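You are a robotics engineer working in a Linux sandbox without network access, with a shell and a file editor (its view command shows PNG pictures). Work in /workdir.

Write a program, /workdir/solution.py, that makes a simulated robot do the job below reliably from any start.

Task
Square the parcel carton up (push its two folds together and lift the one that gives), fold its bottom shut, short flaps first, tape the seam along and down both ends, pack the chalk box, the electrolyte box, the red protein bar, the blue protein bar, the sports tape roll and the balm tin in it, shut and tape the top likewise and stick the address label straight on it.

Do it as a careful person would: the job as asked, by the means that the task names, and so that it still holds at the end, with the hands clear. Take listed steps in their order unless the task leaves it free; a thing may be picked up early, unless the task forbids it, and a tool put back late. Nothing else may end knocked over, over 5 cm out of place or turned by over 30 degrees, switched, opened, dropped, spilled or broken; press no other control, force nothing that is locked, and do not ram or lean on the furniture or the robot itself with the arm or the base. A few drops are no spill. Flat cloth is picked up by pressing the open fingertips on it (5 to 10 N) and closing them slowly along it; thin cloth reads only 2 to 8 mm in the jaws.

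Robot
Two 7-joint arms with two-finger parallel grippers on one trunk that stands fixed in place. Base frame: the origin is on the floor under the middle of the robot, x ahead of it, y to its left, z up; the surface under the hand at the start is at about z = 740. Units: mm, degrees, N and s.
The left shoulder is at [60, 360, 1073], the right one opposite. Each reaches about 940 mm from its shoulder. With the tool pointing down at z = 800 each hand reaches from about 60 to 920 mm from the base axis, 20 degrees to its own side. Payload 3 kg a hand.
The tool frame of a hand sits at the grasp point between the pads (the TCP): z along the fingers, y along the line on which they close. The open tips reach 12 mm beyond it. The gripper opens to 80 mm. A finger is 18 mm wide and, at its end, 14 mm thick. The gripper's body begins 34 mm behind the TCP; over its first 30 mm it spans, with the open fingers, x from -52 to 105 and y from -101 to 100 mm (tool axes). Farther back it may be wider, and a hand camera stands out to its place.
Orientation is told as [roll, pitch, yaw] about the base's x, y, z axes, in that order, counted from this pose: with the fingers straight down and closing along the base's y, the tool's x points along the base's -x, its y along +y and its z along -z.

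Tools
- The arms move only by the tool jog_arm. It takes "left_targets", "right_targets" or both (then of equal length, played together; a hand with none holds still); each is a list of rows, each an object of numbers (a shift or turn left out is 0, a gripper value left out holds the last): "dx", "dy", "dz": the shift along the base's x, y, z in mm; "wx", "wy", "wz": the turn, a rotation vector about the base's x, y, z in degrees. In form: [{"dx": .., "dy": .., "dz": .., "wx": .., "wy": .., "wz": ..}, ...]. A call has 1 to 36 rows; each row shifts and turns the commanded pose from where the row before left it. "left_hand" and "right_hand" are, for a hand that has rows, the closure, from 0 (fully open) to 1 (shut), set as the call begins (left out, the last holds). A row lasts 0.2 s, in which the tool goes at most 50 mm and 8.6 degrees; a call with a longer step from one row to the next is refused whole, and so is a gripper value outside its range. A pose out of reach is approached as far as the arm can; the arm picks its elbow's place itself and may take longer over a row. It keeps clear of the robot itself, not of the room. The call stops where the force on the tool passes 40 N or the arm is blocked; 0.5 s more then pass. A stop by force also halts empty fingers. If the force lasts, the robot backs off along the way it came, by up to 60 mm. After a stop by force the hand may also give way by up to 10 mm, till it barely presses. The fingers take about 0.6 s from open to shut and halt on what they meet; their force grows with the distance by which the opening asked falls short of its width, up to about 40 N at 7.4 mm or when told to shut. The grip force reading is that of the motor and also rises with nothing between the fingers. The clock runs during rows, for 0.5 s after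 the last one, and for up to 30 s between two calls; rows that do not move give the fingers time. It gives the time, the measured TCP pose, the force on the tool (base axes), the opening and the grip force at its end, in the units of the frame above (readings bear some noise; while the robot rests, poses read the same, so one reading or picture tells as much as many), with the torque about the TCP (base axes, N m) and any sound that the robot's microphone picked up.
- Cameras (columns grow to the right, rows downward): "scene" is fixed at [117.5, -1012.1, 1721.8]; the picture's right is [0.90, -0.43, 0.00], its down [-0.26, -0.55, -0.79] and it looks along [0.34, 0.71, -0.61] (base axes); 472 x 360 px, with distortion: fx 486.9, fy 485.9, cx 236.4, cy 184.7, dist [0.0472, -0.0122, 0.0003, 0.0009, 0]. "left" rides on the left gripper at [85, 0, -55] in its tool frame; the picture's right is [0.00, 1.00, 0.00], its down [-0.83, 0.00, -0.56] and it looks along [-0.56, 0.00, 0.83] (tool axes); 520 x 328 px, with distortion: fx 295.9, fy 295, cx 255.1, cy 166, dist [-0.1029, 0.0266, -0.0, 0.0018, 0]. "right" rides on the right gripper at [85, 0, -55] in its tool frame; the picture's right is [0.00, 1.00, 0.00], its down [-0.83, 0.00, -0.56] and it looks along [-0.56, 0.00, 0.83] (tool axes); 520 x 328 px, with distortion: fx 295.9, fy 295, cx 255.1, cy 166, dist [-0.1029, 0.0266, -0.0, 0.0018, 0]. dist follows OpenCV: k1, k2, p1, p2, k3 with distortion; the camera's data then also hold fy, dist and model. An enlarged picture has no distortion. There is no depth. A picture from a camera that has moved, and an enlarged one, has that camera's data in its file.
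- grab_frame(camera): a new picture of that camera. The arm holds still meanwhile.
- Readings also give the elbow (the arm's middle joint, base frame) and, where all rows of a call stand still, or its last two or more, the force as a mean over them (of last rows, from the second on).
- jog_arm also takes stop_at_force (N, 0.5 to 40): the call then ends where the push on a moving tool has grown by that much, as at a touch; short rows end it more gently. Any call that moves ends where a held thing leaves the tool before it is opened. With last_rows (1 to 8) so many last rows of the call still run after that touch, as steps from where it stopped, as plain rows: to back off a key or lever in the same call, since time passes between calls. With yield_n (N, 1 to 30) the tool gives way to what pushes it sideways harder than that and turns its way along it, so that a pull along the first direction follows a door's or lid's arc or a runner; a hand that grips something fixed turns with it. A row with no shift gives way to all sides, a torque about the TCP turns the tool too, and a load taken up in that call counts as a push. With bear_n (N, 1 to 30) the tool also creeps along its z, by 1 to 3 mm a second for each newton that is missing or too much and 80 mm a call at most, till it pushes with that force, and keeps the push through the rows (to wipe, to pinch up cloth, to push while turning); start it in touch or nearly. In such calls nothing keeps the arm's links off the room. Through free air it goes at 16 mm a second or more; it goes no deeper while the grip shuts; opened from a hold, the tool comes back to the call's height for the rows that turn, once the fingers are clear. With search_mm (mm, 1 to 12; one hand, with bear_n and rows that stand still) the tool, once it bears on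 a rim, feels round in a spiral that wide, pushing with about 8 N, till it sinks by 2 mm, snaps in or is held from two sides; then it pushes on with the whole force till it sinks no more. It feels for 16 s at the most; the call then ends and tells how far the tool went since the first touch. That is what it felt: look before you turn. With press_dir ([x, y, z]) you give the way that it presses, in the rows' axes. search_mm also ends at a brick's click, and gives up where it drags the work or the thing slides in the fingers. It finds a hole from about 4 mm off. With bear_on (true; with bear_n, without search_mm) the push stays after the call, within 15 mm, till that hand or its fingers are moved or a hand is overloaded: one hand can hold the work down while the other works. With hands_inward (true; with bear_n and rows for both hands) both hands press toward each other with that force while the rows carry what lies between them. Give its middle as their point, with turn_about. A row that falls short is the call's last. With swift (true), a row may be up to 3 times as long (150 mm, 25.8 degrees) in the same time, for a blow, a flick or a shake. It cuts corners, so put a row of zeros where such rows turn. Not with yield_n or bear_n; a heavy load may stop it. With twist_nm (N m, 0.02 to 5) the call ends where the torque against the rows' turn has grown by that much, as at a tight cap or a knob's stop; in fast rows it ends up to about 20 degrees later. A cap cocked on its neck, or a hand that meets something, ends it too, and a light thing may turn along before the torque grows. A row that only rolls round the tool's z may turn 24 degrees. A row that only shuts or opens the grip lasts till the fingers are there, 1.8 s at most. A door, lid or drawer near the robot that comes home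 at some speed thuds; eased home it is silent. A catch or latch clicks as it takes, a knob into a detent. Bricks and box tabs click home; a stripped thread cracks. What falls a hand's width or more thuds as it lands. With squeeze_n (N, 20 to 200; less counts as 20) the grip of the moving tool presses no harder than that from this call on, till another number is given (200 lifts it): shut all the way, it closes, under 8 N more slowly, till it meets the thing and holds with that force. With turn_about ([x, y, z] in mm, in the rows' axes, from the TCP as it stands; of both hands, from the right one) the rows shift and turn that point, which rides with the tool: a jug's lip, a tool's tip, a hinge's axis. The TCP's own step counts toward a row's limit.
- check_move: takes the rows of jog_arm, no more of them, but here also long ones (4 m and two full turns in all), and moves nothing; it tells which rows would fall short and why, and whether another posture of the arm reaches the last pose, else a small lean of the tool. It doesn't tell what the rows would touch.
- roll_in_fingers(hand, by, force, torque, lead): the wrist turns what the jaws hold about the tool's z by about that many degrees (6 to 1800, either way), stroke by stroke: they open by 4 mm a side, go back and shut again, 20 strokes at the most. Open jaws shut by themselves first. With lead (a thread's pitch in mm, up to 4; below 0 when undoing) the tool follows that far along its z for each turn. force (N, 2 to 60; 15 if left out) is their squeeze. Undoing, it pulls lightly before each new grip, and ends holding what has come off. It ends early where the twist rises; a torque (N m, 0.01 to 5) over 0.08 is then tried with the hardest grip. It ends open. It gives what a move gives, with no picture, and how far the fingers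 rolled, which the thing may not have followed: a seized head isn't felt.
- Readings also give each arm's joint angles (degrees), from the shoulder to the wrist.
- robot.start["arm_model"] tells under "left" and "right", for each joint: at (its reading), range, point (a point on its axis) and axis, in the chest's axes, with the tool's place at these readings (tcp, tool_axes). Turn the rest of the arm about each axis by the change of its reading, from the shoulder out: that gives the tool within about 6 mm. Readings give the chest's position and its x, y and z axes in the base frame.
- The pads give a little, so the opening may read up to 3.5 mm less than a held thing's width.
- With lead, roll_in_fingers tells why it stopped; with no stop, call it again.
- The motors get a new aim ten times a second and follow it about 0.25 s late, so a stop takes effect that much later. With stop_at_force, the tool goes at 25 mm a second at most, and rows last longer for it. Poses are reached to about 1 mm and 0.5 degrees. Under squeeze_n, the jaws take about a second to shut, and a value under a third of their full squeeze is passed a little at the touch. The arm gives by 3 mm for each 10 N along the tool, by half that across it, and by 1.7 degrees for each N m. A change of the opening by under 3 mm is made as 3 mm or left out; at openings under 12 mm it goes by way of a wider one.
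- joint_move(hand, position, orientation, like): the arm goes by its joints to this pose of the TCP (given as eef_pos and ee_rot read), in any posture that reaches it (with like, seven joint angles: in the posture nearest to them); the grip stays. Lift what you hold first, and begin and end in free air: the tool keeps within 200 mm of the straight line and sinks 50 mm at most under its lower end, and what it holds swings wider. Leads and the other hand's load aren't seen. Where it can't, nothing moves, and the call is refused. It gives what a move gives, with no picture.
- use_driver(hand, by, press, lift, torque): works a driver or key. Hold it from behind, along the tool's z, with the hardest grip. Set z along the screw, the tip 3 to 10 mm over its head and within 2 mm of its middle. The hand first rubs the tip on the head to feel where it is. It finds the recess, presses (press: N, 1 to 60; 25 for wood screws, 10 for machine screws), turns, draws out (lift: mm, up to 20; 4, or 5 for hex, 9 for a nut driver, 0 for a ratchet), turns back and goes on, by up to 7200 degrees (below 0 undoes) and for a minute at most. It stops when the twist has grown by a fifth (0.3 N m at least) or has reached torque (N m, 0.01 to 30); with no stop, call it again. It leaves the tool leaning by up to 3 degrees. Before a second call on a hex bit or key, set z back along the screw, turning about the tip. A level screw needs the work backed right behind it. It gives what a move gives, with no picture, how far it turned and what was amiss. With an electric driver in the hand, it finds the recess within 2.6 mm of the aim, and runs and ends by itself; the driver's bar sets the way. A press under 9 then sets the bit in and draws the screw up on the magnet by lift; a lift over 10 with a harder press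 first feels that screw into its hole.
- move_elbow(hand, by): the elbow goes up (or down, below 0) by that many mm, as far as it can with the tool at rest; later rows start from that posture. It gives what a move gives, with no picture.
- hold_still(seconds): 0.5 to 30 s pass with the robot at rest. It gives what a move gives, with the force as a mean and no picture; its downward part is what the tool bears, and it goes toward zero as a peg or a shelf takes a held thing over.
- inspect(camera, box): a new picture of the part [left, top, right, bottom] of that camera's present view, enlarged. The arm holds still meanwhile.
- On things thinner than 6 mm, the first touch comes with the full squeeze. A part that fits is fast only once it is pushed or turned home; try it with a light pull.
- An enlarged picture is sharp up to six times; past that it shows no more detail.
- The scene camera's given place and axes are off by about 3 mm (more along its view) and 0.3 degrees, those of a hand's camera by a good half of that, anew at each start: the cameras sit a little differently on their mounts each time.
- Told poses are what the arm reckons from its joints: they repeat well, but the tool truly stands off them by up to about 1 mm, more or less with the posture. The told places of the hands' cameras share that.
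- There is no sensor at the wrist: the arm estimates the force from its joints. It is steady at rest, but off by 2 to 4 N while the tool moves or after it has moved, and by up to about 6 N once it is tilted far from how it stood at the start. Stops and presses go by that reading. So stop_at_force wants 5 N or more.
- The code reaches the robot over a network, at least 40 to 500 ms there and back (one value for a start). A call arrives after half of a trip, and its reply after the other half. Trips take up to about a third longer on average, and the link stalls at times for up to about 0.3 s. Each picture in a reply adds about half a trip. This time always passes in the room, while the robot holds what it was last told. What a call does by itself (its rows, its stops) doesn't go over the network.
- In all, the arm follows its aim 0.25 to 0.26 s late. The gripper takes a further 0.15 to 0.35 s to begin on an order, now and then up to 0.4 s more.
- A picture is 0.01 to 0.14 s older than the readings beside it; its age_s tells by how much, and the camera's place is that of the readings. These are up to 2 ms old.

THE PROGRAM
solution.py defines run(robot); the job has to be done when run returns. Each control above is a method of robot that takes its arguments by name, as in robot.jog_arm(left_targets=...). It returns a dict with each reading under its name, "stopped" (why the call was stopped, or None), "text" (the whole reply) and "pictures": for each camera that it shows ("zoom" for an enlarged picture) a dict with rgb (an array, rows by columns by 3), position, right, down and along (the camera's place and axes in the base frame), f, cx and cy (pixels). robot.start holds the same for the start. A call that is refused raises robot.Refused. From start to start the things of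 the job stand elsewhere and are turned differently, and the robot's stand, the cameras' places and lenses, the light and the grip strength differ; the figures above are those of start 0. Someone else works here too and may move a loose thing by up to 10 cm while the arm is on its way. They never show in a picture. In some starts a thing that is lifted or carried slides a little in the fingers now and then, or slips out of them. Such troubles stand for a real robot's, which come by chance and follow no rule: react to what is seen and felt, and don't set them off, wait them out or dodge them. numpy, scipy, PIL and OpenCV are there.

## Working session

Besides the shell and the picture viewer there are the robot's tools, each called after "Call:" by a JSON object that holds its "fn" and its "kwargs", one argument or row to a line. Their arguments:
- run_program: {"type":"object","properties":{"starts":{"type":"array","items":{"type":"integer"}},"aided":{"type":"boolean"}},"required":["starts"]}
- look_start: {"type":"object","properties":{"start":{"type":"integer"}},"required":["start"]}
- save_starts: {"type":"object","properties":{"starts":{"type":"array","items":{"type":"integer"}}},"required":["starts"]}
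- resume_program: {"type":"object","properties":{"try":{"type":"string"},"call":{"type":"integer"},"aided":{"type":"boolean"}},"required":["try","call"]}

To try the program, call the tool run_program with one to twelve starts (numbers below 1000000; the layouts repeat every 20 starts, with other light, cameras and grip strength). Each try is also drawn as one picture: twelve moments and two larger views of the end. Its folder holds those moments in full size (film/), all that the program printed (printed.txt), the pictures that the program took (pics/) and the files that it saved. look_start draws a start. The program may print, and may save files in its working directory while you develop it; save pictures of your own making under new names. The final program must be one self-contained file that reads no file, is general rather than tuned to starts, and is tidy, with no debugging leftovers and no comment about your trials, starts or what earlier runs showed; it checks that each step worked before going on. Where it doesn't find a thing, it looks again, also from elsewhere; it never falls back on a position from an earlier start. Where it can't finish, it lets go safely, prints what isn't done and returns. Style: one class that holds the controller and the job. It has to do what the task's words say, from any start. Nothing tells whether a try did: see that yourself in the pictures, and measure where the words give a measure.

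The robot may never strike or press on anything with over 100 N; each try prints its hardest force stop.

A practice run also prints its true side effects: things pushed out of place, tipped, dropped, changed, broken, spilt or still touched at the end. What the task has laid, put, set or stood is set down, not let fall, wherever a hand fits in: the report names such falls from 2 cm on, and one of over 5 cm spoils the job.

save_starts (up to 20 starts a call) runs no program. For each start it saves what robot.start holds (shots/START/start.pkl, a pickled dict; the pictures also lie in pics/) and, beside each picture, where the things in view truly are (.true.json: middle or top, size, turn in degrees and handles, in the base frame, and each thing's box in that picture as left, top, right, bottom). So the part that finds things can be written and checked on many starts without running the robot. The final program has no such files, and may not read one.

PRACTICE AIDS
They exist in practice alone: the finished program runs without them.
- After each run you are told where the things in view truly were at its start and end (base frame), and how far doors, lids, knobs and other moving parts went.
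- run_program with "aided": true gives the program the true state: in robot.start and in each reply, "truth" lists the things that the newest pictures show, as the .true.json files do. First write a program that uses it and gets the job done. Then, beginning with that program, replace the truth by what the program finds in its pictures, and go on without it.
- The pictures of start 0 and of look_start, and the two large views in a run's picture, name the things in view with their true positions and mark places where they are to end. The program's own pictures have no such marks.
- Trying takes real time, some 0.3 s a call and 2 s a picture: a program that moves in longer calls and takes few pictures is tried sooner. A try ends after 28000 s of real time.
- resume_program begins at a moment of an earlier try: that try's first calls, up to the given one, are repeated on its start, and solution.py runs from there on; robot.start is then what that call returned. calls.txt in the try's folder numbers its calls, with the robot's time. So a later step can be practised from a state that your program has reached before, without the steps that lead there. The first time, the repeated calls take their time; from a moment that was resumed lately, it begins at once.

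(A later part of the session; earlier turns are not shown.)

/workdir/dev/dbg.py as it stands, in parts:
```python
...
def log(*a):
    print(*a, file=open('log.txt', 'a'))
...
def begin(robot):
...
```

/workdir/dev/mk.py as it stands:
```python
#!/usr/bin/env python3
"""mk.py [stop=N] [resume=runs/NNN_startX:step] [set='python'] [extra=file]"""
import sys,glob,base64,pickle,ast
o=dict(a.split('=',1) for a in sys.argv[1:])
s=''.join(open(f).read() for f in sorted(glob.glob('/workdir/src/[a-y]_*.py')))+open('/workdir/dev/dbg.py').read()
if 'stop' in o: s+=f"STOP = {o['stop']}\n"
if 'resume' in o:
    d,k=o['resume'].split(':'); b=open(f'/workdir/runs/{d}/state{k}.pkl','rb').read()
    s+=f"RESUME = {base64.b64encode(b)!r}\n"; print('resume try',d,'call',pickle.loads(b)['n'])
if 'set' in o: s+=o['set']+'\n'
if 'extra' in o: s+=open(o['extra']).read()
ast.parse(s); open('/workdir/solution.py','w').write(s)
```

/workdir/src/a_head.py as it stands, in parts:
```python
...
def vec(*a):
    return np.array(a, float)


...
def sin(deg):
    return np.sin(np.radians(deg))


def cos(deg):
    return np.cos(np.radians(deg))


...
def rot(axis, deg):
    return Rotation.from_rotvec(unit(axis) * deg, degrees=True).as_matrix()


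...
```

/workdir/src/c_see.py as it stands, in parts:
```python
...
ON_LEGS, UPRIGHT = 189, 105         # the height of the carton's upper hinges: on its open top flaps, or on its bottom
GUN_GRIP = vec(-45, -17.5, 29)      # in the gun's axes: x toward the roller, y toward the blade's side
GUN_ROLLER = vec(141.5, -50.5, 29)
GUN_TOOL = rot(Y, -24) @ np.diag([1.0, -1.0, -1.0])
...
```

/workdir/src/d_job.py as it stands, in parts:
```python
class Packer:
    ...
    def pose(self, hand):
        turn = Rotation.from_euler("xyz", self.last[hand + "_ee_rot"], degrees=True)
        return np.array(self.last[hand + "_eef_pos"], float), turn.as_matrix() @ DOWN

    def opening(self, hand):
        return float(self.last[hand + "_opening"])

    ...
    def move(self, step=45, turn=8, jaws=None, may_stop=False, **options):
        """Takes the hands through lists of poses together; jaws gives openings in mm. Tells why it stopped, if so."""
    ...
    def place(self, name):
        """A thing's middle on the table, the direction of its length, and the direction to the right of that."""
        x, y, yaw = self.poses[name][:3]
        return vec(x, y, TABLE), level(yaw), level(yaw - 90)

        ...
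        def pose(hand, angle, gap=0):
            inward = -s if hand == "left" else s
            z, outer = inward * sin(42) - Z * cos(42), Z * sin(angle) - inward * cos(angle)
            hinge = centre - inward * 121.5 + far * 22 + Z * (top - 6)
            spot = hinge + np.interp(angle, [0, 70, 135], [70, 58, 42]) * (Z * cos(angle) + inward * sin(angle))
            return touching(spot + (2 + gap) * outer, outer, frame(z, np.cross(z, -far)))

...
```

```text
start 240: the program ran to its end; ended at 1426 s after 682 calls; force stops 0; side effects: none; picture: runs/104_start240/film.png
truly, at the start (base frame, mm): parcel carton middle [511.0, 104.0, 742.0], turned -73.0 degrees; chalk box middle [691.0, 191.0, 757.0], turned -91.0 degrees; parcel carton inside top [469.0, 90.0, 828.0], turned -73.0 degrees; electrolyte box middle [543.0, 334.0, 753.0], turned 51.0 degrees; red protein bar middle [706.0, 300.0, 749.0], turned -167.0 degrees; blue protein bar middle [786.0, 417.0, 749.0], turned -5.0 degrees; sports tape roll middle [580.0, 469.0, 752.0], turned 17.0 degrees; balm tin middle [642.0, 392.0, 751.0], turned 94.0 degrees; address label middle [665.0, -468.0, 815.0], turned -75.0 degrees; parcel carton back wall middle [562.0, -59.0, 752.0], turned to 178.0 degrees (shut 90.0, open 0.0); parcel carton back top flap middle [651.0, -31.0, 752.0], turned to 0.0 degrees (shut 90.0, open 0.0); parcel carton right wall middle [572.0, -92.0, 745.0], turned to 2.0 degrees (shut 90.0, open 0.0); parcel carton right top flap middle [658.0, -66.0, 745.0], turned to -0.0 degrees (shut 90.0, open 0.0); parcel carton back bottom flap middle [472.0, -86.0, 752.0], turned to 0.0 degrees (shut 90.0, open 0.0); parcel carton right bottom flap middle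 [486.0, -119.0, 745.0], turned to -0.0 degrees (shut 90.0, open 0.0); parcel carton front top flap middle [601.0, 131.0, 742.0], turned to 0.0 degrees (shut 90.0, open 0.0)
truly, at the end (base frame, mm): parcel carton middle [617.0, 51.0, 792.0], turned -62.0 degrees; address label middle [501.0, -9.0, 845.0], turned 28.0 degrees; parcel carton left top flap middle [503.0, 81.0, 839.0], turned to 89.9 degrees (shut 90.0, open 0.0)
truly, parts that move: parcel carton back wall turns from 90 (shut) to 0 (open) degrees: 178 at the start, 46.9 to 178 on the way, 90.1 at the end; parcel carton back top flap turns from 90 (shut) to 0 (open) degrees: 0 at the start, -2.8 to 90.3 on the way, 90.2 at the end; parcel carton right wall turns from 90 (shut) to 0 (open) degrees: 2 at the start, 2 to 133.1 on the way, 89.9 at the end; parcel carton right top flap turns from 90 (shut) to 0 (open) degrees: -0 at the start, -0 to 120.1 on the way, 89.9 at the end; parcel carton back bottom flap turns from 90 (shut) to 0 (open) degrees: 0 at the start, -2.1 to 90.3 on the way, 90 at the end; parcel carton right bottom flap turns from 90 (shut) to 0 (open) degrees: -0 at the start, -0.1 to 118.9 on the way, 89.7 at the end; parcel carton front top flap turns from 90 (shut) to 0 (open) degrees: 0 at the start, -1.9 to 90.3 on the way, 90.2 at the end; parcel carton left top flap turns from 90 (shut) to 0 (open) degrees: 0 at the start, 0 to 120.1 on the way, 89.9 at the end
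The parcel is packed, taped and labelled.

start 242: the program ran to its end; ended at 893 s after 487 calls; force stops 0; side effects: balm tin was dropped, not set down; balm tin was let fall 9 cm into its place; picture: runs/104_start242/film.png
truly, at the start (base frame, mm): parcel carton middle [638.0, 65.0, 742.0], turned -90.0 degrees; chalk box middle [781.0, 230.0, 757.0], turned -137.0 degrees; parcel carton inside top [593.0, 65.0, 828.0], turned -90.0 degrees; electrolyte box middle [664.0, 394.0, 753.0], turned -116.0 degrees; red protein bar middle [500.0, 233.0, 749.0], turned -135.0 degrees; blue protein bar middle [462.0, 345.0, 749.0], turned 85.0 degrees; sports tape roll middle [777.0, 352.0, 752.0], turned -139.0 degrees; balm tin middle [608.0, 276.0, 751.0], turned 174.0 degrees; address label middle [713.0, -465.0, 815.0], turned -90.0 degrees; parcel carton back bottom flap middle [544.0, -105.0, 752.0], turned to 0.0 degrees (shut 90.0, open 0.0); parcel carton right bottom flap middle [548.0, -140.0, 745.0], turned to -0.0 degrees (shut 90.0, open 0.0); parcel carton front bottom flap middle [544.0, 65.0, 742.0], turned to 0.0 degrees (shut 90.0, open 0.0); parcel carton back wall middle [638.0, -105.0, 752.0], turned to 178.0 degrees (shut 90.0, open 0.0); parcel carton left bottom flap middle [548.0, 100.0, 749.0], turned to 0.0 degrees (shut 90.0, open 0.0); parcel carton right wall middle [638.0, -140.0, 745.0], turned to 2.0 degrees (shut 90.0, open 0.0); parcel carton left wall middle [638.0, 100.0, 749.0], turned to 2.0 degrees (shut 90.0, open 0.0)
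truly, at the end (base frame, mm): 
truly, parts that move: parcel carton back bottom flap turns from 90 (shut) to 0 (open) degrees: 0 at the start, -2.2 to 90.3 on the way, 90.1 at the end; parcel carton right bottom flap turns from 90 (shut) to 0 (open) degrees: -0 at the start, -0 to 119.1 on the way, 89.9 at the end; parcel carton front bottom flap turns from 90 (shut) to 0 (open) degrees: 0 at the start, -2.2 to 90.3 on the way, 90.2 at the end; parcel carton back wall turns from 90 (shut) to 0 (open) degrees: 178 at the start, 47.3 to 178 on the way, 90.1 at the end; parcel carton left bottom flap turns from 90 (shut) to 0 (open) degrees: 0 at the start, 0 to 120.2 on the way, 89.9 at the end; parcel carton right wall turns from 90 (shut) to 0 (open) degrees: 2 at the start, 2 to 132.7 on the way, 89.9 at the end; parcel carton left wall turns from 90 (shut) to 0 (open) degrees: 2 at the start, 2 to 132.7 on the way, 89.9 at the end; parcel carton back top flap turns from 90 (shut) to 0 (open) degrees: 0 at the start, 0 to 1.4 on the way, 1.2 at the end
Trouble in trying to pack the balm tin: test
Trouble in trying to pack the balm tin: right hand out of reach, approached as far as the arm can: row 1 (row 1: the arm is stretched; short by 15.0 mm and 1.0 degrees)
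Trouble in trying to pack the balm tin: right hand out of reach, approached as far as the arm can: row 1 (row 1: the arm is stretched; short by 14.0 mm and 0.0 degrees)
Trouble in trying to pack the balm tin: right hand out of reach, approached as far as the arm can: row 1 (row 1: the arm is stretched; short by 14.0 mm and 0.0 degrees)
Not done: pack the balm tin, fold the top shut, tape the top, take the label, stick the label on, put the tape gun back.

start 245: the program ran to its end; ended at 1348 s after 635 calls; force stops 1, the hardest at 40 N; side effects: balm tin was dropped, not set down; balm tin was let fall 9 cm into its place; picture: runs/104_start245/film.png
truly, at the start (base frame, mm): parcel carton middle [620.0, 30.0, 742.0], turned -96.0 degrees; chalk box middle [808.0, 212.0, 757.0], turned 80.0 degrees; parcel carton inside top [575.0, 35.0, 828.0], turned -96.0 degrees; electrolyte box middle [538.0, 422.0, 753.0], turned -69.0 degrees; red protein bar middle [535.0, 228.0, 749.0], turned 115.0 degrees; blue protein bar middle [708.0, 267.0, 749.0], turned -101.0 degrees; sports tape roll middle [645.0, 424.0, 752.0], turned -83.0 degrees; balm tin middle [727.0, 390.0, 751.0], turned 159.0 degrees; address label middle [633.0, -514.0, 815.0], turned -107.0 degrees; parcel carton back bottom flap middle [508.0, -129.0, 752.0], turned to 0.0 degrees (shut 90.0, open 0.0); parcel carton front bottom flap middle [526.0, 40.0, 742.0], turned to 0.0 degrees (shut 90.0, open 0.0); parcel carton back wall middle [602.0, -139.0, 752.0], turned to 178.0 degrees (shut 90.0, open 0.0); parcel carton left bottom flap middle [534.0, 74.0, 749.0], turned to 0.0 degrees (shut 90.0, open 0.0); parcel carton left wall middle [623.0, 65.0, 749.0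], turned to 2.0 degrees (shut 90.0, open 0.0); parcel carton back top flap middle [695.0, -149.0, 752.0], turned to 0.0 degrees (shut 90.0, open 0.0); parcel carton front top flap middle [713.0, 20.0, 742.0], turned to 0.0 degrees (shut 90.0, open 0.0)
truly, at the end (base frame, mm): parcel carton middle [663.0, 10.0, 792.0], turned -62.0 degrees; chalk box middle [628.0, -7.0, 761.0], turned 28.0 degrees; blue protein bar middle [552.0, -47.0, 798.0], turned -151.0 degrees; sports tape roll middle [626.0, -12.0, 790.0], turned -146.0 degrees; balm tin middle [514.0, -362.0, 751.0], turned 100.0 degrees; address label middle [633.0, -514.0, 815.0], turned -107.0 degrees; parcel carton left top flap middle [529.0, 77.0, 882.0], turned to 0.0 degrees (shut 90.0, open 0.0); parcel carton back top flap middle [510.0, -71.0, 886.0], turned to 0.9 degrees (shut 90.0, open 0.0); parcel carton right top flap middle [643.0, -138.0, 882.0], turned to -0.0 degrees (shut 90.0, open 0.0)
truly, parts that move: parcel carton back bottom flap turns from 90 (shut) to 0 (open) degrees: 0 at the start, -2.1 to 90.3 on the way, 90.1 at the end; parcel carton front bottom flap turns from 90 (shut) to 0 (open) degrees: 0 at the start, -1.7 to 90.3 on the way, 90.1 at the end; parcel carton back wall turns from 90 (shut) to 0 (open) degrees: 178 at the start, 46.7 to 178 on the way, 90.2 at the end; parcel carton left bottom flap turns from 90 (shut) to 0 (open) degrees: 0 at the start, 0 to 120.5 on the way, 89.9 at the end; parcel carton left wall turns from 90 (shut) to 0 (open) degrees: 2 at the start, 2 to 133.3 on the way, 89.8 at the end; parcel carton back top flap turns from 90 (shut) to 0 (open) degrees: 0 at the start, 0 to 2.7 on the way, 0.9 at the end; parcel carton front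 top flap turns from 90 (shut) to 0 (open) degrees: 0 at the start, -1.5 to 0.8 on the way, -1.5 at the end; parcel carton right wall turns from 90 (shut) to 0 (open) degrees: 2 at the start, 2 to 133.3 on the way, 89.8 at the end
Trouble in trying to tape the bottom: the strip is not whole
Trouble in trying to pack the chalk box: stopped in row 1 (left hand): the force on the tool passed its limit at 40 N (the readings are from after the stop); the commanded pose is now the measured one
Trouble in trying to pack the sports tape roll: test
Trouble in trying to pack the balm tin: test
Trouble in trying to pack the balm tin: right hand out of reach, approached as far as the arm can: row 1 (row 1: the arm is stretched; short by 5.0 mm and 0.0 degrees)
Trouble in trying to pack the balm tin: right hand out of reach, approached as far as the arm can: row 1 (row 1: the arm is stretched; short by 5.0 mm and 0.0 degrees)
Trouble in trying to pack the balm tin: right hand out of reach, approached as far as the arm can: row 1 (row 1: the arm is stretched; short by 5.0 mm and 0.0 degrees)
Not done: pack the balm tin, fold the top shut, tape the top, take the label, stick the label on, put the tape gun back.

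start 246: the program ran to its end; ended at 1204 s after 681 calls; force stops 0; side effects: balm tin was dropped, not set down; balm tin was let fall 7 cm into its place; picture: runs/104_start246/film.png
truly, at the start (base frame, mm): parcel carton middle [438.0, 65.0, 742.0], turned -90.0 degrees; chalk box middle [661.0, 186.0, 757.0], turned 110.0 degrees; parcel carton inside top [393.0, 65.0, 828.0], turned -90.0 degrees; electrolyte box middle [588.0, 417.0, 753.0], turned 66.0 degrees; red protein bar middle [304.0, 367.0, 749.0], turned 71.0 degrees; blue protein bar middle [439.0, 227.0, 749.0], turned 19.0 degrees; sports tape roll middle [598.0, 275.0, 752.0], turned 23.0 degrees; balm tin middle [440.0, 392.0, 751.0], turned -114.0 degrees; leaflet middle [807.0, -25.0, 873.0], turned -90.0 degrees; parcel carton back top flap middle [532.0, -105.0, 752.0], turned to 0.0 degrees (shut 90.0, open 0.0); parcel carton front top flap middle [532.0, 65.0, 742.0], turned to 0.0 degrees (shut 90.0, open 0.0); parcel carton left top flap middle [528.0, 100.0, 749.0], turned to 0.0 degrees (shut 90.0, open 0.0); parcel carton left wall middle [438.0, 100.0, 749.0], turned to 2.0 degrees (shut 90.0, open 0.0); parcel carton back wall middle [438.0, -105.0, 752.0], turned to 178.0 degrees (shut 90.0, open 0.0); parcel carton left bottom flap middle [348.0, 100.0, 749.0], turned to 0.0 degrees (shut 90.0, open 0.0); parcel carton front bottom flap middle [344.0, 65.0, 742.0], turned to 0.0 degrees (shut 90.0, open 0.0)
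truly, at the end (base frame, mm): parcel carton middle [558.0, 14.0, 792.0], turned -59.0 degrees; chalk box middle [523.0, -10.0, 761.0], turned -149.0 degrees; electrolyte box middle [450.0, -52.0, 757.0], turned -149.0 degrees; red protein bar middle [449.0, -53.0, 779.0], turned 30.0 degrees; blue protein bar middle [450.0, -55.0, 798.0], turned -149.0 degrees; sports tape roll middle [519.0, -14.0, 790.0], turned 53.0 degrees; balm tin middle [490.0, -389.0, 766.0], turned -155.0 degrees; parcel carton left top flap middle [421.0, 74.0, 882.0], turned to 0.0 degrees (shut 90.0, open 0.0); parcel carton back top flap middle [409.0, -74.0, 886.0], turned to 1.5 degrees (shut 90.0, open 0.0); parcel carton right top flap middle [544.0, -134.0, 882.0], turned to 1.5 degrees (shut 90.0, open 0.0)
truly, parts that move: parcel carton back top flap turns from 90 (shut) to 0 (open) degrees: 0 at the start, 0 to 1.5 on the way, 1.5 at the end; parcel carton front top flap turns from 90 (shut) to 0 (open) degrees: 0 at the start, -1.6 to 1.3 on the way, -0.6 at the end; parcel carton left top flap turns from 90 (shut) to 0 (open) degrees: 0 at the start, 0 to 0 on the way, 0 at the end; parcel carton left wall turns from 90 (shut) to 0 (open) degrees: 2 at the start, 2 to 132.6 on the way, 89.9 at the end; parcel carton back wall turns from 90 (shut) to 0 (open) degrees: 178 at the start, 47.4 to 178 on the way, 90.1 at the end; parcel carton left bottom flap turns from 90 (shut) to 0 (open) degrees: 0 at the start, 0 to 120.5 on the way, 89.9 at the end; parcel carton front bottom flap turns from 90 (shut) to 0 (open) degrees: 0 at the start, -3 to 90.3 on the way, 90.2 at the end; parcel carton right top flap turns from 90 (shut) to 0 (open) degrees: -0 at the start, -0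 to 1.6 on the way, 1.5 at the end
Trouble in trying to pack the blue protein bar: test
Trouble in trying to pack the balm tin: test
Trouble in trying to pack the balm tin: the hand has no room at the balm tin
Trouble in trying to pack the balm tin: the balm tin is not to be found
Trouble in trying to pack the balm tin: the balm tin is not to be found
Not done: pack the balm tin, fold the top shut, tape the top, take the label, stick the label on, put the tape gun back.

start 228: the program ran to its end; ended at 869 s after 488 calls; force stops 0; side effects: blue protein bar was let fall 5 cm into its place; picture: runs/104_start228/film.png
truly, at the start (base frame, mm): parcel carton middle [661.0, 30.0, 742.0], turned -117.0 degrees; chalk box middle [561.0, 460.0, 757.0], turned -175.0 degrees; parcel carton inside top [621.0, 50.0, 828.0], turned -117.0 degrees; electrolyte box middle [722.0, 309.0, 753.0], turned 175.0 degrees; red protein bar middle [549.0, 341.0, 749.0], turned 23.0 degrees; blue protein bar middle [822.0, 171.0, 749.0], turned -81.0 degrees; sports tape roll middle [732.0, 475.0, 752.0], turned 108.0 degrees; balm tin middle [500.0, 251.0, 751.0], turned -15.0 degrees; address label middle [794.0, -465.0, 815.0], turned -93.0 degrees; parcel carton back wall middle [584.0, -121.0, 752.0], turned to 178.0 degrees (shut 90.0, open 0.0); parcel carton back bottom flap middle [500.0, -79.0, 752.0], turned to 0.0 degrees (shut 90.0, open 0.0); parcel carton right wall middle [568.0, -153.0, 745.0], turned to 2.0 degrees (shut 90.0, open 0.0); parcel carton right bottom flap middle [488.0, -112.0, 745.0], turned to -0.0 degrees (shut 90.0, open 0.0); parcel carton back top flap middle [667.0, -164.0, 752.0], turned to 0.0 degrees (shut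 90.0, open 0.0); parcel carton right top flap middle [648.0, -193.0, 745.0], turned to -0.0 degrees (shut 90.0, open 0.0); parcel carton front bottom flap middle [577.0, 73.0, 742.0], turned to 0.0 degrees (shut 90.0, open 0.0)
truly, at the end (base frame, mm): parcel carton middle [724.0, -3.0, 792.0], turned -63.0 degrees; chalk box middle [688.0, -21.0, 761.0], turned -152.0 degrees; blue protein bar middle [536.0, -246.0, 756.0], turned -19.0 degrees; sports tape roll middle [732.0, 475.0, 752.0], turned 108.0 degrees; balm tin middle [500.0, 251.0, 751.0], turned -15.0 degrees; address label middle [794.0, -465.0, 815.0], turned -93.0 degrees; parcel carton left top flap middle [591.0, 67.0, 882.0], turned to 0.1 degrees (shut 90.0, open 0.0); parcel carton back top flap middle [570.0, -81.0, 886.0], turned to 1.1 degrees (shut 90.0, open 0.0)
truly, parts that move: parcel carton back wall turns from 90 (shut) to 0 (open) degrees: 178 at the start, 47.6 to 178 on the way, 90.1 at the end; parcel carton back bottom flap turns from 90 (shut) to 0 (open) degrees: 0 at the start, -2.1 to 90.3 on the way, 90.2 at the end; parcel carton right wall turns from 90 (shut) to 0 (open) degrees: 2 at the start, 2 to 132.4 on the way, 89.9 at the end; parcel carton right bottom flap turns from 90 (shut) to 0 (open) degrees: -0 at the start, -0 to 120 on the way, 89.9 at the end; parcel carton back top flap turns from 90 (shut) to 0 (open) degrees: 0 at the start, 0 to 1.7 on the way, 1.1 at the end; parcel carton right top flap turns from 90 (shut) to 0 (open) degrees: -0 at the start, -0.4 to 0.2 on the way, 0.2 at the end; parcel carton front bottom flap turns from 90 (shut) to 0 (open) degrees: 0 at the start, -1.5 to 90.3 on the way, 90.2 at the end; parcel carton left wall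 turns from 90 (shut) to 0 (open) degrees: 2 at the start, 2 to 132.4 on the way, 89.9 at the end
Trouble in trying to pack the blue protein bar: test
Trouble in trying to pack the blue protein bar: the blue protein bar does not stand on its edge after all
Trouble in trying to pack the blue protein bar: the blue protein bar stands on its edge
Trouble in trying to pack the blue protein bar: right hand out of reach, approached as far as the arm can: row 1 (row 1: the arm is stretched; short by 14.0 mm and 1.0 degrees)
Not done: pack the blue protein bar, pack the sports tape roll, pack the balm tin, fold the top shut, tape the top, take the label, stick the label on, put the tape gun back.

start 229: the program ran to its end; ended at 1548 s after 723 calls; force stops 0; side effects: none; picture: runs/104_start229/film.png
truly, at the start (base frame, mm): parcel carton middle [438.0, 115.0, 742.0], turned -90.0 degrees; chalk box middle [640.0, 169.0, 757.0], turned 108.0 degrees; parcel carton inside top [393.0, 115.0, 828.0], turned -90.0 degrees; electrolyte box middle [589.0, 455.0, 753.0], turned 145.0 degrees; red protein bar middle [308.0, 375.0, 749.0], turned 122.0 degrees; blue protein bar middle [417.0, 302.0, 749.0], turned -99.0 degrees; sports tape roll middle [390.0, 461.0, 752.0], turned 96.0 degrees; balm tin middle [529.0, 316.0, 751.0], turned -11.0 degrees; leaflet middle [807.0, 25.0, 873.0], turned -90.0 degrees; parcel carton back top flap middle [532.0, -55.0, 752.0], turned to 0.0 degrees (shut 90.0, open 0.0); parcel carton front top flap middle [532.0, 115.0, 742.0], turned to 0.0 degrees (shut 90.0, open 0.0); parcel carton left top flap middle [528.0, 150.0, 749.0], turned to 0.0 degrees (shut 90.0, open 0.0); parcel carton back wall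 middle [438.0, -55.0, 752.0], turned to 178.0 degrees (shut 90.0, open 0.0); parcel carton left wall middle [438.0, 150.0, 749.0], turned to 2.0 degrees (shut 90.0, open 0.0); red tape gun middle [437.0, -256.0, 769.0], turned 2.0 degrees; parcel carton left bottom flap middle [348.0, 150.0, 749.0], turned to 0.0 degrees (shut 90.0, open 0.0)
truly, at the end (base frame, mm): parcel carton middle [573.0, 25.0, 792.0], turned -60.0 degrees; address label middle [462.0, -40.0, 845.0], turned 30.0 degrees
truly, parts that move: parcel carton back top flap turns from 90 (shut) to 0 (open) degrees: 0 at the start, -2.3 to 90.3 on the way, 90.2 at the end; parcel carton front top flap turns from 90 (shut) to 0 (open) degrees: 0 at the start, -1.8 to 90.3 on the way, 90.2 at the end; parcel carton left top flap turns from 90 (shut) to 0 (open) degrees: 0 at the start, 0 to 120.6 on the way, 89.9 at the end; parcel carton back wall turns from 90 (shut) to 0 (open) degrees: 178 at the start, 46.8 to 178 on the way, 90.1 at the end; parcel carton left wall turns from 90 (shut) to 0 (open) degrees: 2 at the start, 2 to 133.2 on the way, 89.9 at the end; parcel carton left bottom flap turns from 90 (shut) to 0 (open) degrees: 0 at the start, 0 to 120.6 on the way, 89.7 at the end; parcel carton right top flap turns from 90 (shut) to 0 (open) degrees: -0 at the start, -0 to 120.3 on the way, 89.9 at the end; parcel carton right wall turns from 90 (shut) to 0 (open) degrees: 2 at the start, 2 to 133.2 on the way, 89.9 at the end
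The parcel is packed, taped and labelled.

start 230: the program ran to its end; ended at 1315 s after 669 calls; force stops 0; side effects: none; picture: runs/104_start230/film.png
truly, at the start (base frame, mm): parcel carton middle [588.0, 15.0, 742.0], turned -90.0 degrees; chalk box middle [784.0, 39.0, 757.0], turned 159.0 degrees; parcel carton inside top [543.0, 15.0, 828.0], turned -90.0 degrees; electrolyte box middle [683.0, 218.0, 753.0], turned -129.0 degrees; red protein bar middle [449.0, 349.0, 749.0], turned 103.0 degrees; blue protein bar middle [548.0, 220.0, 749.0], turned -94.0 degrees; sports tape roll middle [573.0, 413.0, 752.0], turned -169.0 degrees; balm tin middle [742.0, 323.0, 751.0], turned -67.0 degrees; address label middle [663.0, -515.0, 815.0], turned -90.0 degrees; parcel carton back wall middle [588.0, -155.0, 752.0], turned to 178.0 degrees (shut 90.0, open 0.0); parcel carton back top flap middle [682.0, -155.0, 752.0], turned to 0.0 degrees (shut 90.0, open 0.0); parcel carton right wall middle [588.0, -190.0, 745.0], turned to 2.0 degrees (shut 90.0, open 0.0); parcel carton back bottom flap middle [494.0, -155.0, 752.0], turned to 0.0 degrees (shut 90.0, open 0.0); parcel carton right bottom flap middle [498.0, -190.0, 745.0], turned to -0.0 degrees (shut 90.0, open 0.0); parcel carton front top flap middle [682.0, 15.0, 742.0], turned to 0.0 degrees (shut 90.0, open 0.0); parcel carton left wall middle [588.0, 50.0, 749.0], turned to 2.0 degrees (shut 90.0, open 0.0)
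truly, at the end (base frame, mm): parcel carton middle [617.0, -12.0, 792.0], turned -62.0 degrees; address label middle [504.0, -73.0, 845.0], turned 28.0 degrees
truly, parts that move: parcel carton back wall turns from 90 (shut) to 0 (open) degrees: 178 at the start, 47 to 178 on the way, 90.1 at the end; parcel carton back top flap turns from 90 (shut) to 0 (open) degrees: 0 at the start, -1.8 to 90.3 on the way, 90.2 at the end; parcel carton right wall turns from 90 (shut) to 0 (open) degrees: 2 at the start, 2 to 133 on the way, 89.9 at the end; parcel carton back bottom flap turns from 90 (shut) to 0 (open) degrees: 0 at the start, -2.2 to 90.3 on the way, 90 at the end; parcel carton right bottom flap turns from 90 (shut) to 0 (open) degrees: -0 at the start, -0.1 to 120.5 on the way, 89.7 at the end; parcel carton front top flap turns from 90 (shut) to 0 (open) degrees: 0 at the start, -2.3 to 90.3 on the way, 90.2 at the end; parcel carton left wall turns from 90 (shut) to 0 (open) degrees: 2 at the start, 2 to 133 on the way, 89.9 at the end; parcel carton left top flap turns from 90 (shut) to 0 (open) degrees: 0 at the start, 0 to 120 on the way, 89.9 at the end
The parcel is packed, taped and labelled.

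start 232: the program ran to its end; ended at 476 s after 252 calls; force stops 1, the hardest at 40 N; side effects: parcel gun is still touched; picture: runs/104_start232/film.png
truly, at the start (base frame, mm): parcel carton middle [588.0, 37.0, 742.0], turned -81.0 degrees; chalk box middle [737.0, 275.0, 757.0], turned -23.0 degrees; parcel carton inside top [544.0, 30.0, 828.0], turned -81.0 degrees; electrolyte box middle [505.0, 341.0, 753.0], turned -173.0 degrees; red protein bar middle [508.0, 217.0, 749.0], turned 21.0 degrees; blue protein bar middle [616.0, 245.0, 749.0], turned -115.0 degrees; sports tape roll middle [565.0, 428.0, 752.0], turned -73.0 degrees; balm tin middle [877.0, 270.0, 751.0], turned 40.0 degrees; address label middle [777.0, -461.0, 815.0], turned -122.0 degrees; red tape gun middle [682.0, -299.0, 769.0], turned 4.0 degrees; parcel carton back wall middle [616.0, -131.0, 752.0], turned to 178.0 degrees (shut 90.0, open 0.0); parcel carton right wall middle [622.0, -165.0, 745.0], turned to 2.0 degrees (shut 90.0, open 0.0); parcel carton back top flap middle [708.0, -115.0, 752.0], turned to 0.0 degrees (shut 90.0, open 0.0); parcel carton right bottom flap middle [533.0, -180.0, 745.0], turned to -0.0 degrees (shut 90.0, open 0.0); parcel carton back bottom flap middle [523.0, -146.0, 752.0], turned to 0.0 degrees (shut 90.0, open 0.0); parcel carton left bottom flap middle [493.0, 57.0, 749.0], turned to 0.0 degrees (shut 90.0, open 0.0)
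truly, at the end (base frame, mm): parcel carton middle [496.0, -200.0, 876.0], turned -49.0 degrees; electrolyte box middle [505.0, 341.0, 753.0], turned -173.0 degrees; red protein bar middle [506.0, 242.0, 749.0], turned 12.0 degrees; sports tape roll middle [565.0, 428.0, 752.0], turned -73.0 degrees; balm tin middle [877.0, 270.0, 751.0], turned 40.0 degrees; address label middle [777.0, -461.0, 815.0], turned -122.0 degrees; red tape gun middle [476.0, -358.0, 1202.0], turned -110.0 degrees; parcel carton front bottom flap middle [528.0, -171.0, 927.0], turned to 89.9 degrees (shut 90.0, open 0.0); parcel carton right bottom flap middle [612.0, -201.0, 923.0], turned to 89.7 degrees (shut 90.0, open 0.0); parcel carton back bottom flap middle [593.0, -113.0, 927.0], turned to 89.6 degrees (shut 90.0, open 0.0); parcel carton left bottom flap middle [509.0, -83.0, 923.0], turned to 89.7 degrees (shut 90.0, open 0.0); parcel carton right wall middle [641.0, -233.0, 876.0], turned to 90.1 degrees (shut 90.0, open 0.0); parcel carton left wall middle [480.0, -50.0, 876.0], turned to 90.1 degrees (shut 90.0, open 0.0)
truly, parts that move: parcel carton back wall turns from 90 (shut) to 0 (open) degrees: 178 at the start, 47.4 to 178 on the way, 89.9 at the end; parcel carton right wall turns from 90 (shut) to 0 (open) degrees: 2 at the start, 2 to 132.6 on the way, 90.1 at the end; parcel carton back top flap turns from 90 (shut) to 0 (open) degrees: 0 at the start, 0 to 1.2 on the way, 1 at the end; parcel carton right bottom flap turns from 90 (shut) to 0 (open) degrees: -0 at the start, -0.1 to 120.4 on the way, 89.7 at the end; parcel carton back bottom flap turns from 90 (shut) to 0 (open) degrees: 0 at the start, -2.1 to 90.3 on the way, 89.6 at the end; parcel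 carton left bottom flap turns from 90 (shut) to 0 (open) degrees: 0 at the start, 0 to 120.3 on the way, 89.7 at the end; parcel carton left wall turns from 90 (shut) to 0 (open) degrees: 2 at the start, 2 to 132.6 on the way, 90.1 at the end; parcel carton front bottom flap turns from 90 (shut) to 0 (open) degrees: 0 at the start, -2.2 to 90.3 on the way, 89.9 at the end
Trouble in trying to tape the bottom: stopped in row 12 (left hand): the force on the tool passed its limit at 40 N (the readings are from after the stop); the commanded pose is now the measured one
The right hand does not get clear: stopped in row 1 (right hand): the force on the tool changed by as much as was asked; the commanded pose now lies on the row's line, as far along as the tool got
Trouble in trying to tape the bottom: stopped in row 1 (right hand): the force on the tool changed by as much as was asked; the commanded pose now lies on the row's line, as far along as the tool got
The right hand does not get clear: stopped in row 1 (right hand): the force on the tool changed by as much as was asked; the commanded pose now lies on the row's line, as far along as the tool got
Trouble in trying to tape the bottom: stopped in row 1 (right hand): the force on the tool changed by as much as was asked; the commanded pose now lies on the row's line, as far along as the tool got
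The right hand does not get clear: stopped in row 1 (right hand): the force on the tool changed by as much as was asked; the commanded pose now lies on the row's line, as far along as the tool got
Trouble in trying to tape the bottom: stopped in row 1 (right hand): the force on the tool changed by as much as was asked; the commanded pose now lies on the row's line, as far along as the tool got
The right hand does not get clear: stopped in row 1 (right hand): the force on the tool changed by as much as was asked; the commanded pose now lies on the row's line, as far along as the tool got
Not done: tape the bottom, keep the room free, turn the carton over, pack the chalk box, pack the electrolyte box, pack the red protein bar, pack the blue protein bar, pack the sports tape roll, pack the balm tin, fold the top shut, tape the top, take the label, stick the label on, put the tape gun back.
```

```bash
cd /workdir; sed -n '/== tape the bottom/,$p' runs/104_start232/log.txt | cut -c1-220 | head -60
```

```text
== tape the bottom step 5 #171 t336
45   see SHUT189 q0.99 [582, -30, 117] err 0.7 -2.9 -0.2 
46   see tape gun q0.99 [683, -298, 4] err 1.1 0.8 0.4 
47   see tape gun q0.99 [683, -299, 5] err 0.7 0.4 0.8 
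48 lifted #187 t362  L [-1,2,15] o65.3 m41 R [-1,0,-8] o22.1 g42 m41
49 inhand 0.98 [2.1 0.  2.7] true [-0. -0. 29.] [-94. -18.  28.] #193 t371 [504, -68, 876] -62.0 90  L [-1,2,15] o65.5 m41 R [1,0,-4] o22.1 m40
50 wall #195 t376  L [-3,2,16] o65.5 m41 R [4,-6,-4] o22.4 m27 rip
   STOPPED #196 jog_arm stopped in row 12 (left hand): the force on the tool passed its limit at 40 N (the readings are from after the stop); the commanded pose is now the me
TROUBLE seal:1481 tape:1650 roll:1631 _move2:2053 Trouble('stopped in row 12 (left hand): the force on the tool passed its limit at 40 N (the readings are from after the stop); the commanded pose is now the measured one'
51 trouble #197 t379 [503, -65, 876] -63.0 90  L [-1,0,1] o66.0 m41 R [1,-2,1] o22.1 m33 rip, rip
     left [540, 53, 944] [74, 12, -41, 133, 52, 23, -72]
     right [681, -216, 1104] [-72, 66, 87, 121, -116, 12, 72]
TROUBLE unload:687 put_back:882 _move2:2053 Trouble("stopped in row 1 (right hand): the force on the tool changed by as much as was asked; the commanded pose now lies on the row's line, as far along as the tool got")
52 trouble #214 t412 [486, -193, 876] -47.0 90  L [0,-1,-1] o80.1 m47 R [-2,-1,-3] o22.1 m42 snap
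     left [470, 280, 1231] [10, -30, -4, 127, 11, 77, -65]
     right [639, -319, 899] [-46, 24, 43, 132, -54, 10, -141]
TROUBLE unload:687 put_back:882 _move2:2053 Trouble("stopped in row 1 (right hand): the force on the tool changed by as much as was asked; the commanded pose now lies on the row's line, as far along as the tool got")
53 trouble #228 t435 [491, -196, 877] -47.0 90  L [1,0,0] o80.1 m48 R [-2,0,1] o22.1 m42
     left [470, 281, 1232] [10, -30, -4, 126, 11, 77, -65]
     right [640, -319, 901] [-45, 23, 43, 132, -55, 11, -140]
TROUBLE unload:687 put_back:882 _move2:2053 Trouble("stopped in row 1 (right hand): the force on the tool changed by as much as was asked; the commanded pose now lies on the row's line, as far along as the tool got")
54 trouble #242 t460 [493, -199, 876] -47.0 90  L [-2,0,0] o80.1 m48 R [0,-1,-1] o22.1 m42
     left [470, 281, 1232] [10, -30, -4, 126, 11, 77, -65]
     right [639, -319, 901] [-46, 24, 44, 132, -55, 12, -140]
end t476 cpu 14
```

```bash
cd /workdir; for s in 238 244 235 236 240 242 245 246 228 229 230 232; do echo "$s $(grep -E '^[0-9]+ (lifted|brace|down)' runs/104_start$s/log.txt | sed -E 's/^[0-9]+ lifted.* (g[0-9]+).*/\1/; s/^[0-9]+ brace.* L (\[[^]]*\]).*/b\1/; s/^[0-9]+ down give [0-9.]+.* L (\[[^]]*\]).* R (\[[^]]*\]).*/d\1\2/' | tr '\n' ' ')"; done; grep -E '^[0-9]+ tape ' runs/104_start245/log.txt | cut -c1-200
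```

```text
238 g27 g27 b[-6,6,26] d[-2,3,25][-3,7,-6] g27 b[-8,5,22] d[-4,0,21][-2,9,-5] 
244 g40 g40 b[-5,5,26] d[-1,1,25][-4,12,-4] g40 b[-8,5,25] d[-3,-1,23][-3,10,-2] 
235 g40 b[-5,5,25] d[0,0,24][-2,9,-2] g40 b[-7,5,25] d[-3,0,23][-3,12,-1] 
236 g45 g45 g45 b[-4,5,25] d[2,0,23][-6,7,-1] g45 b[-7,6,27] d[-1,1,24][-5,5,-2] 
240 g35 g35 b[-6,8,28] d[-1,3,25][-2,3,-3] g35 b[-9,5,29] d[-4,1,27][-1,3,-1] 
242 g26 b[-7,3,19] d[-4,0,19][-2,8,-4] 
245 g24 b[-3,5,25] d[2,1,24][-1,7,-3] g24 b[-2,4,23] d[1,2,22][-1,5,-3] 
246 g34 g34 b[-5,5,29] d[-2,1,28][-3,7,-4] 
228 g21 b[-1,4,27] d[1,2,26][-1,6,-3] 
229 g42 g42 b[-2,4,29] d[2,0,28][-5,6,0] g42 b[-4,4,32] d[0,-1,29][-6,4,0] 
230 g45 b[-6,2,26] d[0,-2,25][-7,6,-2] g45 b[-8,3,25] d[-3,-2,22][-7,6,-2] 
232 g42 
62 tape 1 42 52 56 52 78 77 78 79 79 80 80 81 82 82 82 82 83 82 83 | 60 62 63 64 58 54 55 56 59 61 61 63 63 67 66 68 69 69 70 72 #241 t542 [504, -78, 876] -62.0 90  L [-1,0,-2] o66.1 m41 R [0,1,0] o51
83 tape 49 52 51 52 51 77 77 78 78 79 79 80 80 80 81 82 80 82 82 82 | 59 61 61 63 58 55 57 56 59 61 62 63 64 66 67 69 70 71 73 72 #328 t715 [506, -77, 876] -62.0 90  L [1,-1,-2] o66.1 m41 R [1,1,1] o5
```

```bash
cd /workdir; cat > dev/t_up.py <<'EOF'
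import glob,re,sys
rows=[]
for f in sorted(glob.glob('runs/09[6-9]_*/log.txt')+glob.glob('runs/1[0-9][0-9]_*/log.txt')):
    if len(sys.argv)>1 and not any(f[5:].startswith(a) for a in sys.argv[1:]): continue
    g=None; cur=None
    for l in open(f):
        if l.startswith('== tape'): top=l.split()[3]
        m=re.match(r'\d+ (lifted|inhand|wall|up|over|felt|top|brace|end|corner|down|cut) .*L \[(.*?)\].* R \[(.*?)\] o([\d.]+)( g(\d+))?',l)
        if not m: continue
        if m[6]: g=int(m[6])
        if m[1]=='inhand': cur=dict(run=f[5:-8].replace('start',''),top=top,g=g,n=0); rows.append(cur)
        if cur is not None:
            cur[m[1]]=([int(x) for x in m[2].split(',')],[int(x) for x in m[3].split(',')],float(m[4])); cur['n']+=m[1]=='wall'
import numpy as np
N=lambda v:np.linalg.norm(v)
if __name__=='__main__':
    R=[r for r in rows if 'up' in r]
    print(len(R),'L at up',np.percentile([N(r['up'][0]) for r in R],[0,25,50,75,90,100]).round(),'L before',np.percentile([N(r['inhand'][0]) for r in R],[0,50,100]).round())
    for r in sorted(R,key=lambda r:-N(r['up'][0]))[:22]:
        print(r['run'],r['top'],r['g'],r['n'],'L0 %.0f'%N(r['inhand'][0]),'wall',r['wall'][1:],'up',r['up'],'over',r.get('over'))
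EOF
python3 dev/t_up.py | tr -d ',' 
```

```text
123 L at up [10. 14. 15. 17. 19. 27.] L before [10. 15. 21.]
102_180 ([-1 4 12] [1 -5 2] 22.1) 44 1 L0 11 wall ([1 -10 -4] 22.4) up ([-8 13 22] [4 -15 7] 23.8) over ([-1 5 13] [0 -5 -7] 22.1)
104_229 ([4 -2 21] [0 -3 7] 22.0) 42 1 L0 21 wall ([5 -8 -1] 22.4) up ([4 -2 21] [3 -7 3] 23.3) over ([2 -2 3] [0 0 1] 0.3)
100_213 ([0 1 19] [2 0 14] 22.0) 43 1 L0 20 wall ([5 -4 -1] 22.6) up ([-1 3 20] [5 -7 7] 23.9) over ([1 2 1] [-2 2 2] 0.3)
097_183 ([1 1 17] [0 -3 8] 22.1) 27 1 L0 18 wall ([3 -5 -4] 23.4) up ([-1 2 20] [4 -7 0] 25.0) over ([-1 1 19] [0 0 -2] 22.1)
099_209 ([1 0 19] [1 -1 9] 22.1) 35 1 L0 20 wall ([1 -6 -4] 22.8) up ([-1 2 20] [0 -6 -4] 24.2) over ([-1 0 0] [-3 -1 -1] 0.5)
104_236 ([0 2 20] [1 -2 6] 22.0) 45 1 L0 18 wall ([4 -8 -2] 22.3) up ([0 2 20] [4 -8 4] 22.9) over ([2 -1 0] [0 3 4] 0.3)
104_229 ([2 -2 19] [2 -4 7] 22.0) 42 1 L0 20 wall ([4 -7 -1] 22.5) up ([1 -1 20] [2 -9 3] 23.2) over ([1 -2 19] [-2 -4 -3] 22.0)
098_191 ([0 -1 20] [-1 -1 2] 22.0) 27 1 L0 21 wall ([1 -4 -7] 23.0) up ([0 -1 20] [0 -4 -7] 24.5) over ([0 -1 20] [-1 -1 -7] 22.0)
096_167 ([0 0 18] [3 -2 9] 22.0) 38 1 L0 18 wall ([3 -7 -4] 22.8) up ([0 2 19] [3 -5 0] 23.4) over ([1 -1 2] [-1 0 2] 0.3)
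096_175 ([-2 4 18] [0 -11 -6] 35.2) 22 1 L0 20 wall ([0 -5 -5] 23.2) up ([1 1 19] [-2 -8 -2] 24.6) over ([0 2 20] [0 -9 -5] 23.0)
097_187 ([7 -2 17] [-4 -2 6] 22.0) 28 1 L0 19 wall ([-2 -4 -4] 22.8) up ([6 -1 18] [-1 -2 -6] 23.8) over ([2 -2 0] [-1 1 -3] 0.4)
100_211 ([-1 3 16] [3 -2 7] 22.1) 38 1 L0 17 wall ([5 -7 -5] 22.6) up ([-3 5 18] [5 -7 2] 23.7) over ([-1 1 1] [2 -4 -1] 0.3)
097_186 ([-3 3 18] [-1 0 7] 22.1) 34 1 L0 19 wall ([-1 -4 -4] 22.6) up ([-3 4 18] [0 -7 0] 23.8) over ([-3 3 18] [-2 2 -5] 22.1)
096_177 ([-2 2 17] [3 -4 7] 22.1) 42 1 L0 17 wall ([4 -8 -4] 22.4) up ([-2 3 18] [4 -8 1] 23.4) over ([-2 1 -1] [-3 1 -1] 0.3)
097_189 ([3 1 18] [3 -1 3] 22.1) 32 1 L0 18 wall ([3 -3 -7] 22.6) up ([3 1 18] [5 -5 -4] 23.6) over ([2 2 -1] [1 1 -1] 0.3)
099_193 ([-3 -2 18] [-3 5 8] 22.0) 42 1 L0 19 wall ([0 0 -3] 22.5) up ([-3 -1 18] [0 0 1] 23.9) over ([0 -2 -1] [-1 1 0] 0.3)
097_184 ([-2 1 18] [4 2 5] 22.0) 36 1 L0 17 wall ([7 -2 -5] 22.3) up ([-2 2 18] [5 -6 5] 23.2) over ([-3 1 2] [2 2 0] 0.3)
097_186 ([-1 0 17] [0 0 6] 22.1) 34 1 L0 18 wall ([0 -5 -3] 22.7) up ([-1 2 18] [1 -5 0] 24.0) over ([-2 2 0] [-3 -1 0] 0.3)
100_217 ([-1 0 18] [-2 -2 6] 22.1) 28 1 L0 18 wall ([-1 -7 -7] 23.1) up ([-2 1 18] [-1 -8 -5] 24.6) over ([-1 -1 1] [-4 2 0] 0.4)
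099_209 ([0 1 15] [-1 -1 4] 22.1) 35 1 L0 16 wall ([1 -6 -4] 22.8) up ([-2 4 17] [2 -7 1] 23.7) over ([-1 3 16] [-1 0 -6] 22.1)
104_235 ([0 3 16] [1 0 8] 22.0) 40 1 L0 16 wall ([4 -4 -2] 22.3) up ([-1 4 17] [2 -4 2] 23.4) over ([1 1 -1] [-3 2 2] 0.4)
096_174 ([0 3 16] [0 0 4] 22.0) 31 1 L0 17 wall ([4 -5 -5] 22.8) up ([0 4 17] [2 -6 -5] 24.2) over ([0 2 0] [1 -2 -3] 0.3)
```

```bash
cd /workdir; ls runs/104_start232 | grep -E "^t05|^t049|^s045"; sed -n 195,199p runs/104_start232/calls.txt | cut -c1-250; python3 - <<'EOF'
from PIL import Image
import glob
d='runs/104_start232/'
fs=[glob.glob(d+p)[0] for p in ('t049*.png','t051*.png','t052*.png')]
ims=[Image.open(f) for f in fs]
M=Image.new('RGB',(520+2*600,480))
M.paste(ims[0],(0,0))
for k in (1,2): M.paste(ims[k].crop((120,60,370,260)).resize((600,480),Image.LANCZOS),(520+600*(k-1),0))
M.save('chk/a232.png')
EOF
```

```text
s045.pkl
s045_carton.png
t049_inhand.json
t049_inhand.png
t051_trouble.json
t051_trouble.png
t052_trouble.json
t052_trouble.png
t053_trouble.json
t053_trouble.png
t054_trouble.json
t054_trouble.png
195 375.9 s jog_arm
196 379.1 s jog_arm
197 379.2 s grab_frame
198 380.8 s jog_arm
199 382.4 s jog_arm
```

View /workdir/chk/a232.png

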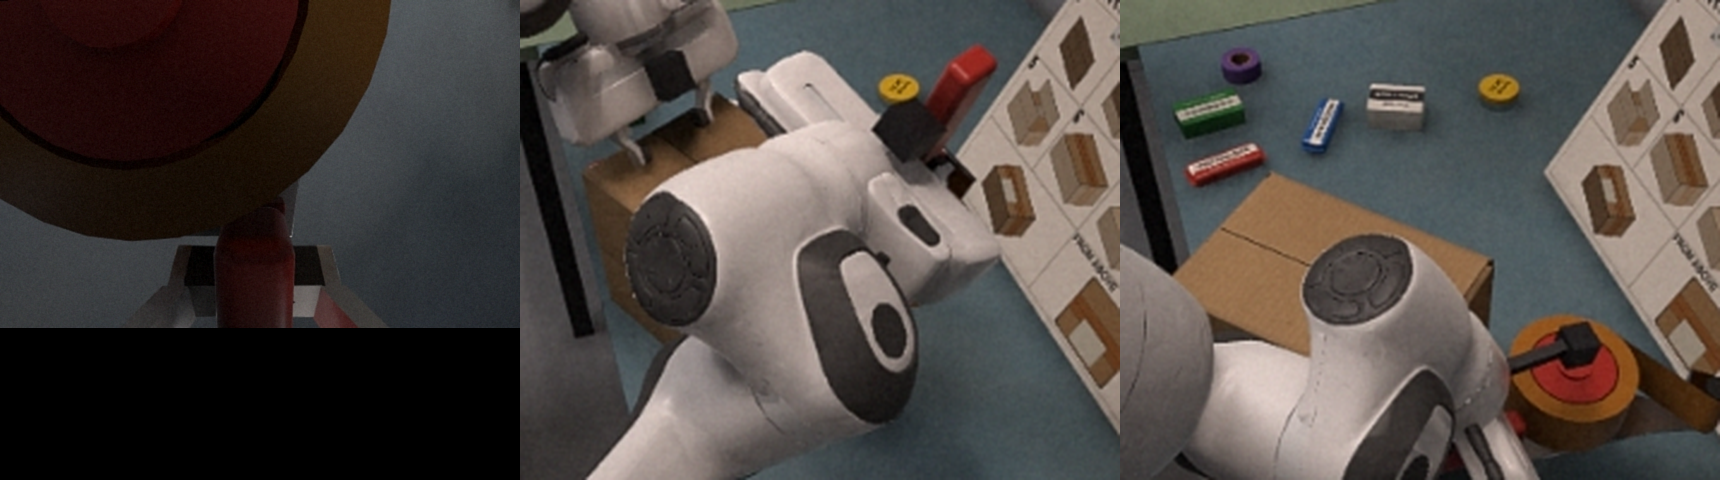

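```bash
cd /workdir; grep -hE "^[0-9]+ (up|felt|inhand) " runs/102_start180/log.txt runs/104_start229/log.txt runs/104_start230/log.txt | cut -c1-170; cat > dev/e_wall.py <<'EOF'

def run(robot):
    self = begin(robot); top = ON_LEGS
    self.poses['carton'] = vec(*POSE); centre, s, far = self.place('carton')
    roller = (GUN_ROLLER - GUN_GRIP + SLID) @ GUN_TOOL
    def gun(along, height, slant, twist=0):
        u, v = s * sin(slant) - Z * cos(slant), -s * cos(slant) - Z * sin(slant)
        tool = np.column_stack([u, v, np.cross(u, v)]) @ GUN_TOOL
        return centre + s * along + Z * (top + height) - tool @ roller, rot(far, twist) @ tool
    wall = 135.3
    self.aim['right'] = gun(-wall, -50, 12, 6)
    P = [gun(*p) for p in np.linspace((-wall, -50, 12, 6), (-wall, -2, 12, 10.5), 13)[1:]]
    P += [gun(*p) for p in np.linspace((-wall, -2, 12, 10.5), (-wall + 1, 5, 12, 7), 4)[1:]]
    for a, b in CUTS:
        why = self.move(right=P[a:b], may_stop=True)
        f = lambda h: np.round([self.last[h + '_wrist_force'] @ s, self.last[h + '_wrist_force'][2]])
        r = self.pose('right'); p = r[0] + r[1] @ roller - centre
        print(b, why and why[:60], 'L', f('left'), 'R', f('right'), 'roller %.1f %.1f' % (p @ s + wall, p[2] - top), self.opening('right'), self.robot.heard); self.robot.heard = []
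        if why: print(self.last['text']); break
EOF
python3 dev/mk.py resume=104_start232:5 set='POSE=(582,-30,117); SLID=vec(2.1,0,2.7); CUTS=[(0,12),(12,15)]' extra=dev/e_wall.py
```

```text
59 inhand 0.98 [-1.2  0.  -1.8] #221 t438  L [1,2,11] o65.3 m31 R [0,-3,-5] o22.1 m38
61 up #224 t446  L [-8,13,22] o65.3 m31 R [4,-15,7] o23.8 m25 rip, rip
63 felt 10.5 #228 t452  L [-1,5,13] o65.3 m31 R [-2,-4,0] o22.1 m29
58 inhand 0.98 [1.2 0.  2.5] true [-1. -0. 29.] [-94. -17.  29.] #225 t500 [402, -81, 876] -62.0 90  L [3,-3,20] o65.2 m25 R [-1,0,-3] o22.0 m34
60 up #228 t509  L [1,-1,20] o65.3 m25 R [2,-9,3] o23.2 m22 rip, rip
62 felt 9.0 #233 t516  L [2,-1,19] o65.3 m25 R [-1,-3,3] o22.0 m26
171 inhand 0.98 [1.  0.  1.5] true [-1. -1. 29.] [-94. -17.  28.] #614 t1327  L [4,-2,21] o65.5 m34 R [0,-2,-2] o22.0 m31
173 up #617 t1336  L [4,-2,21] o65.5 m34 R [3,-7,3] o23.3 m17 rip, rip
175 felt 9.0 #622 t1343  L [4,-2,22] o65.5 m34 R [-1,-2,3] o22.0 m19
55 inhand 0.98 [2.7 0.  0.1] true [ 1. -0. 27.] [-92. -18.  28.] #217 t442 [450, -91, 876] -62.0 90  L [-1,0,14] o65.5 m33 R [-3,-2,-2] o22.0 m40
57 up #220 t450  L [-2,0,14] o65.5 m33 R [2,-7,3] o22.9 m30 rip, rip
59 felt 6.0 #227 t460  L [-2,0,14] o65.6 m33 R [-2,-2,10] o22.0 m33
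152 inhand 0.98 [1.  0.  2.5] true [-1.  0. 29.] [-94. -18.  29.] #577 t1135  L [-1,-2,14] o66.5 m40 R [-2,-1,-2] o22.0 m32
154 up #580 t1143  L [-2,1,16] o66.5 m40 R [0,-8,1] o23.0 m17 rip, rip
156 felt 7.5 #586 t1151  L [-2,1,16] o66.5 m40 R [-2,-4,7] o22.0 m20
resume try 104_start232 call 171
```

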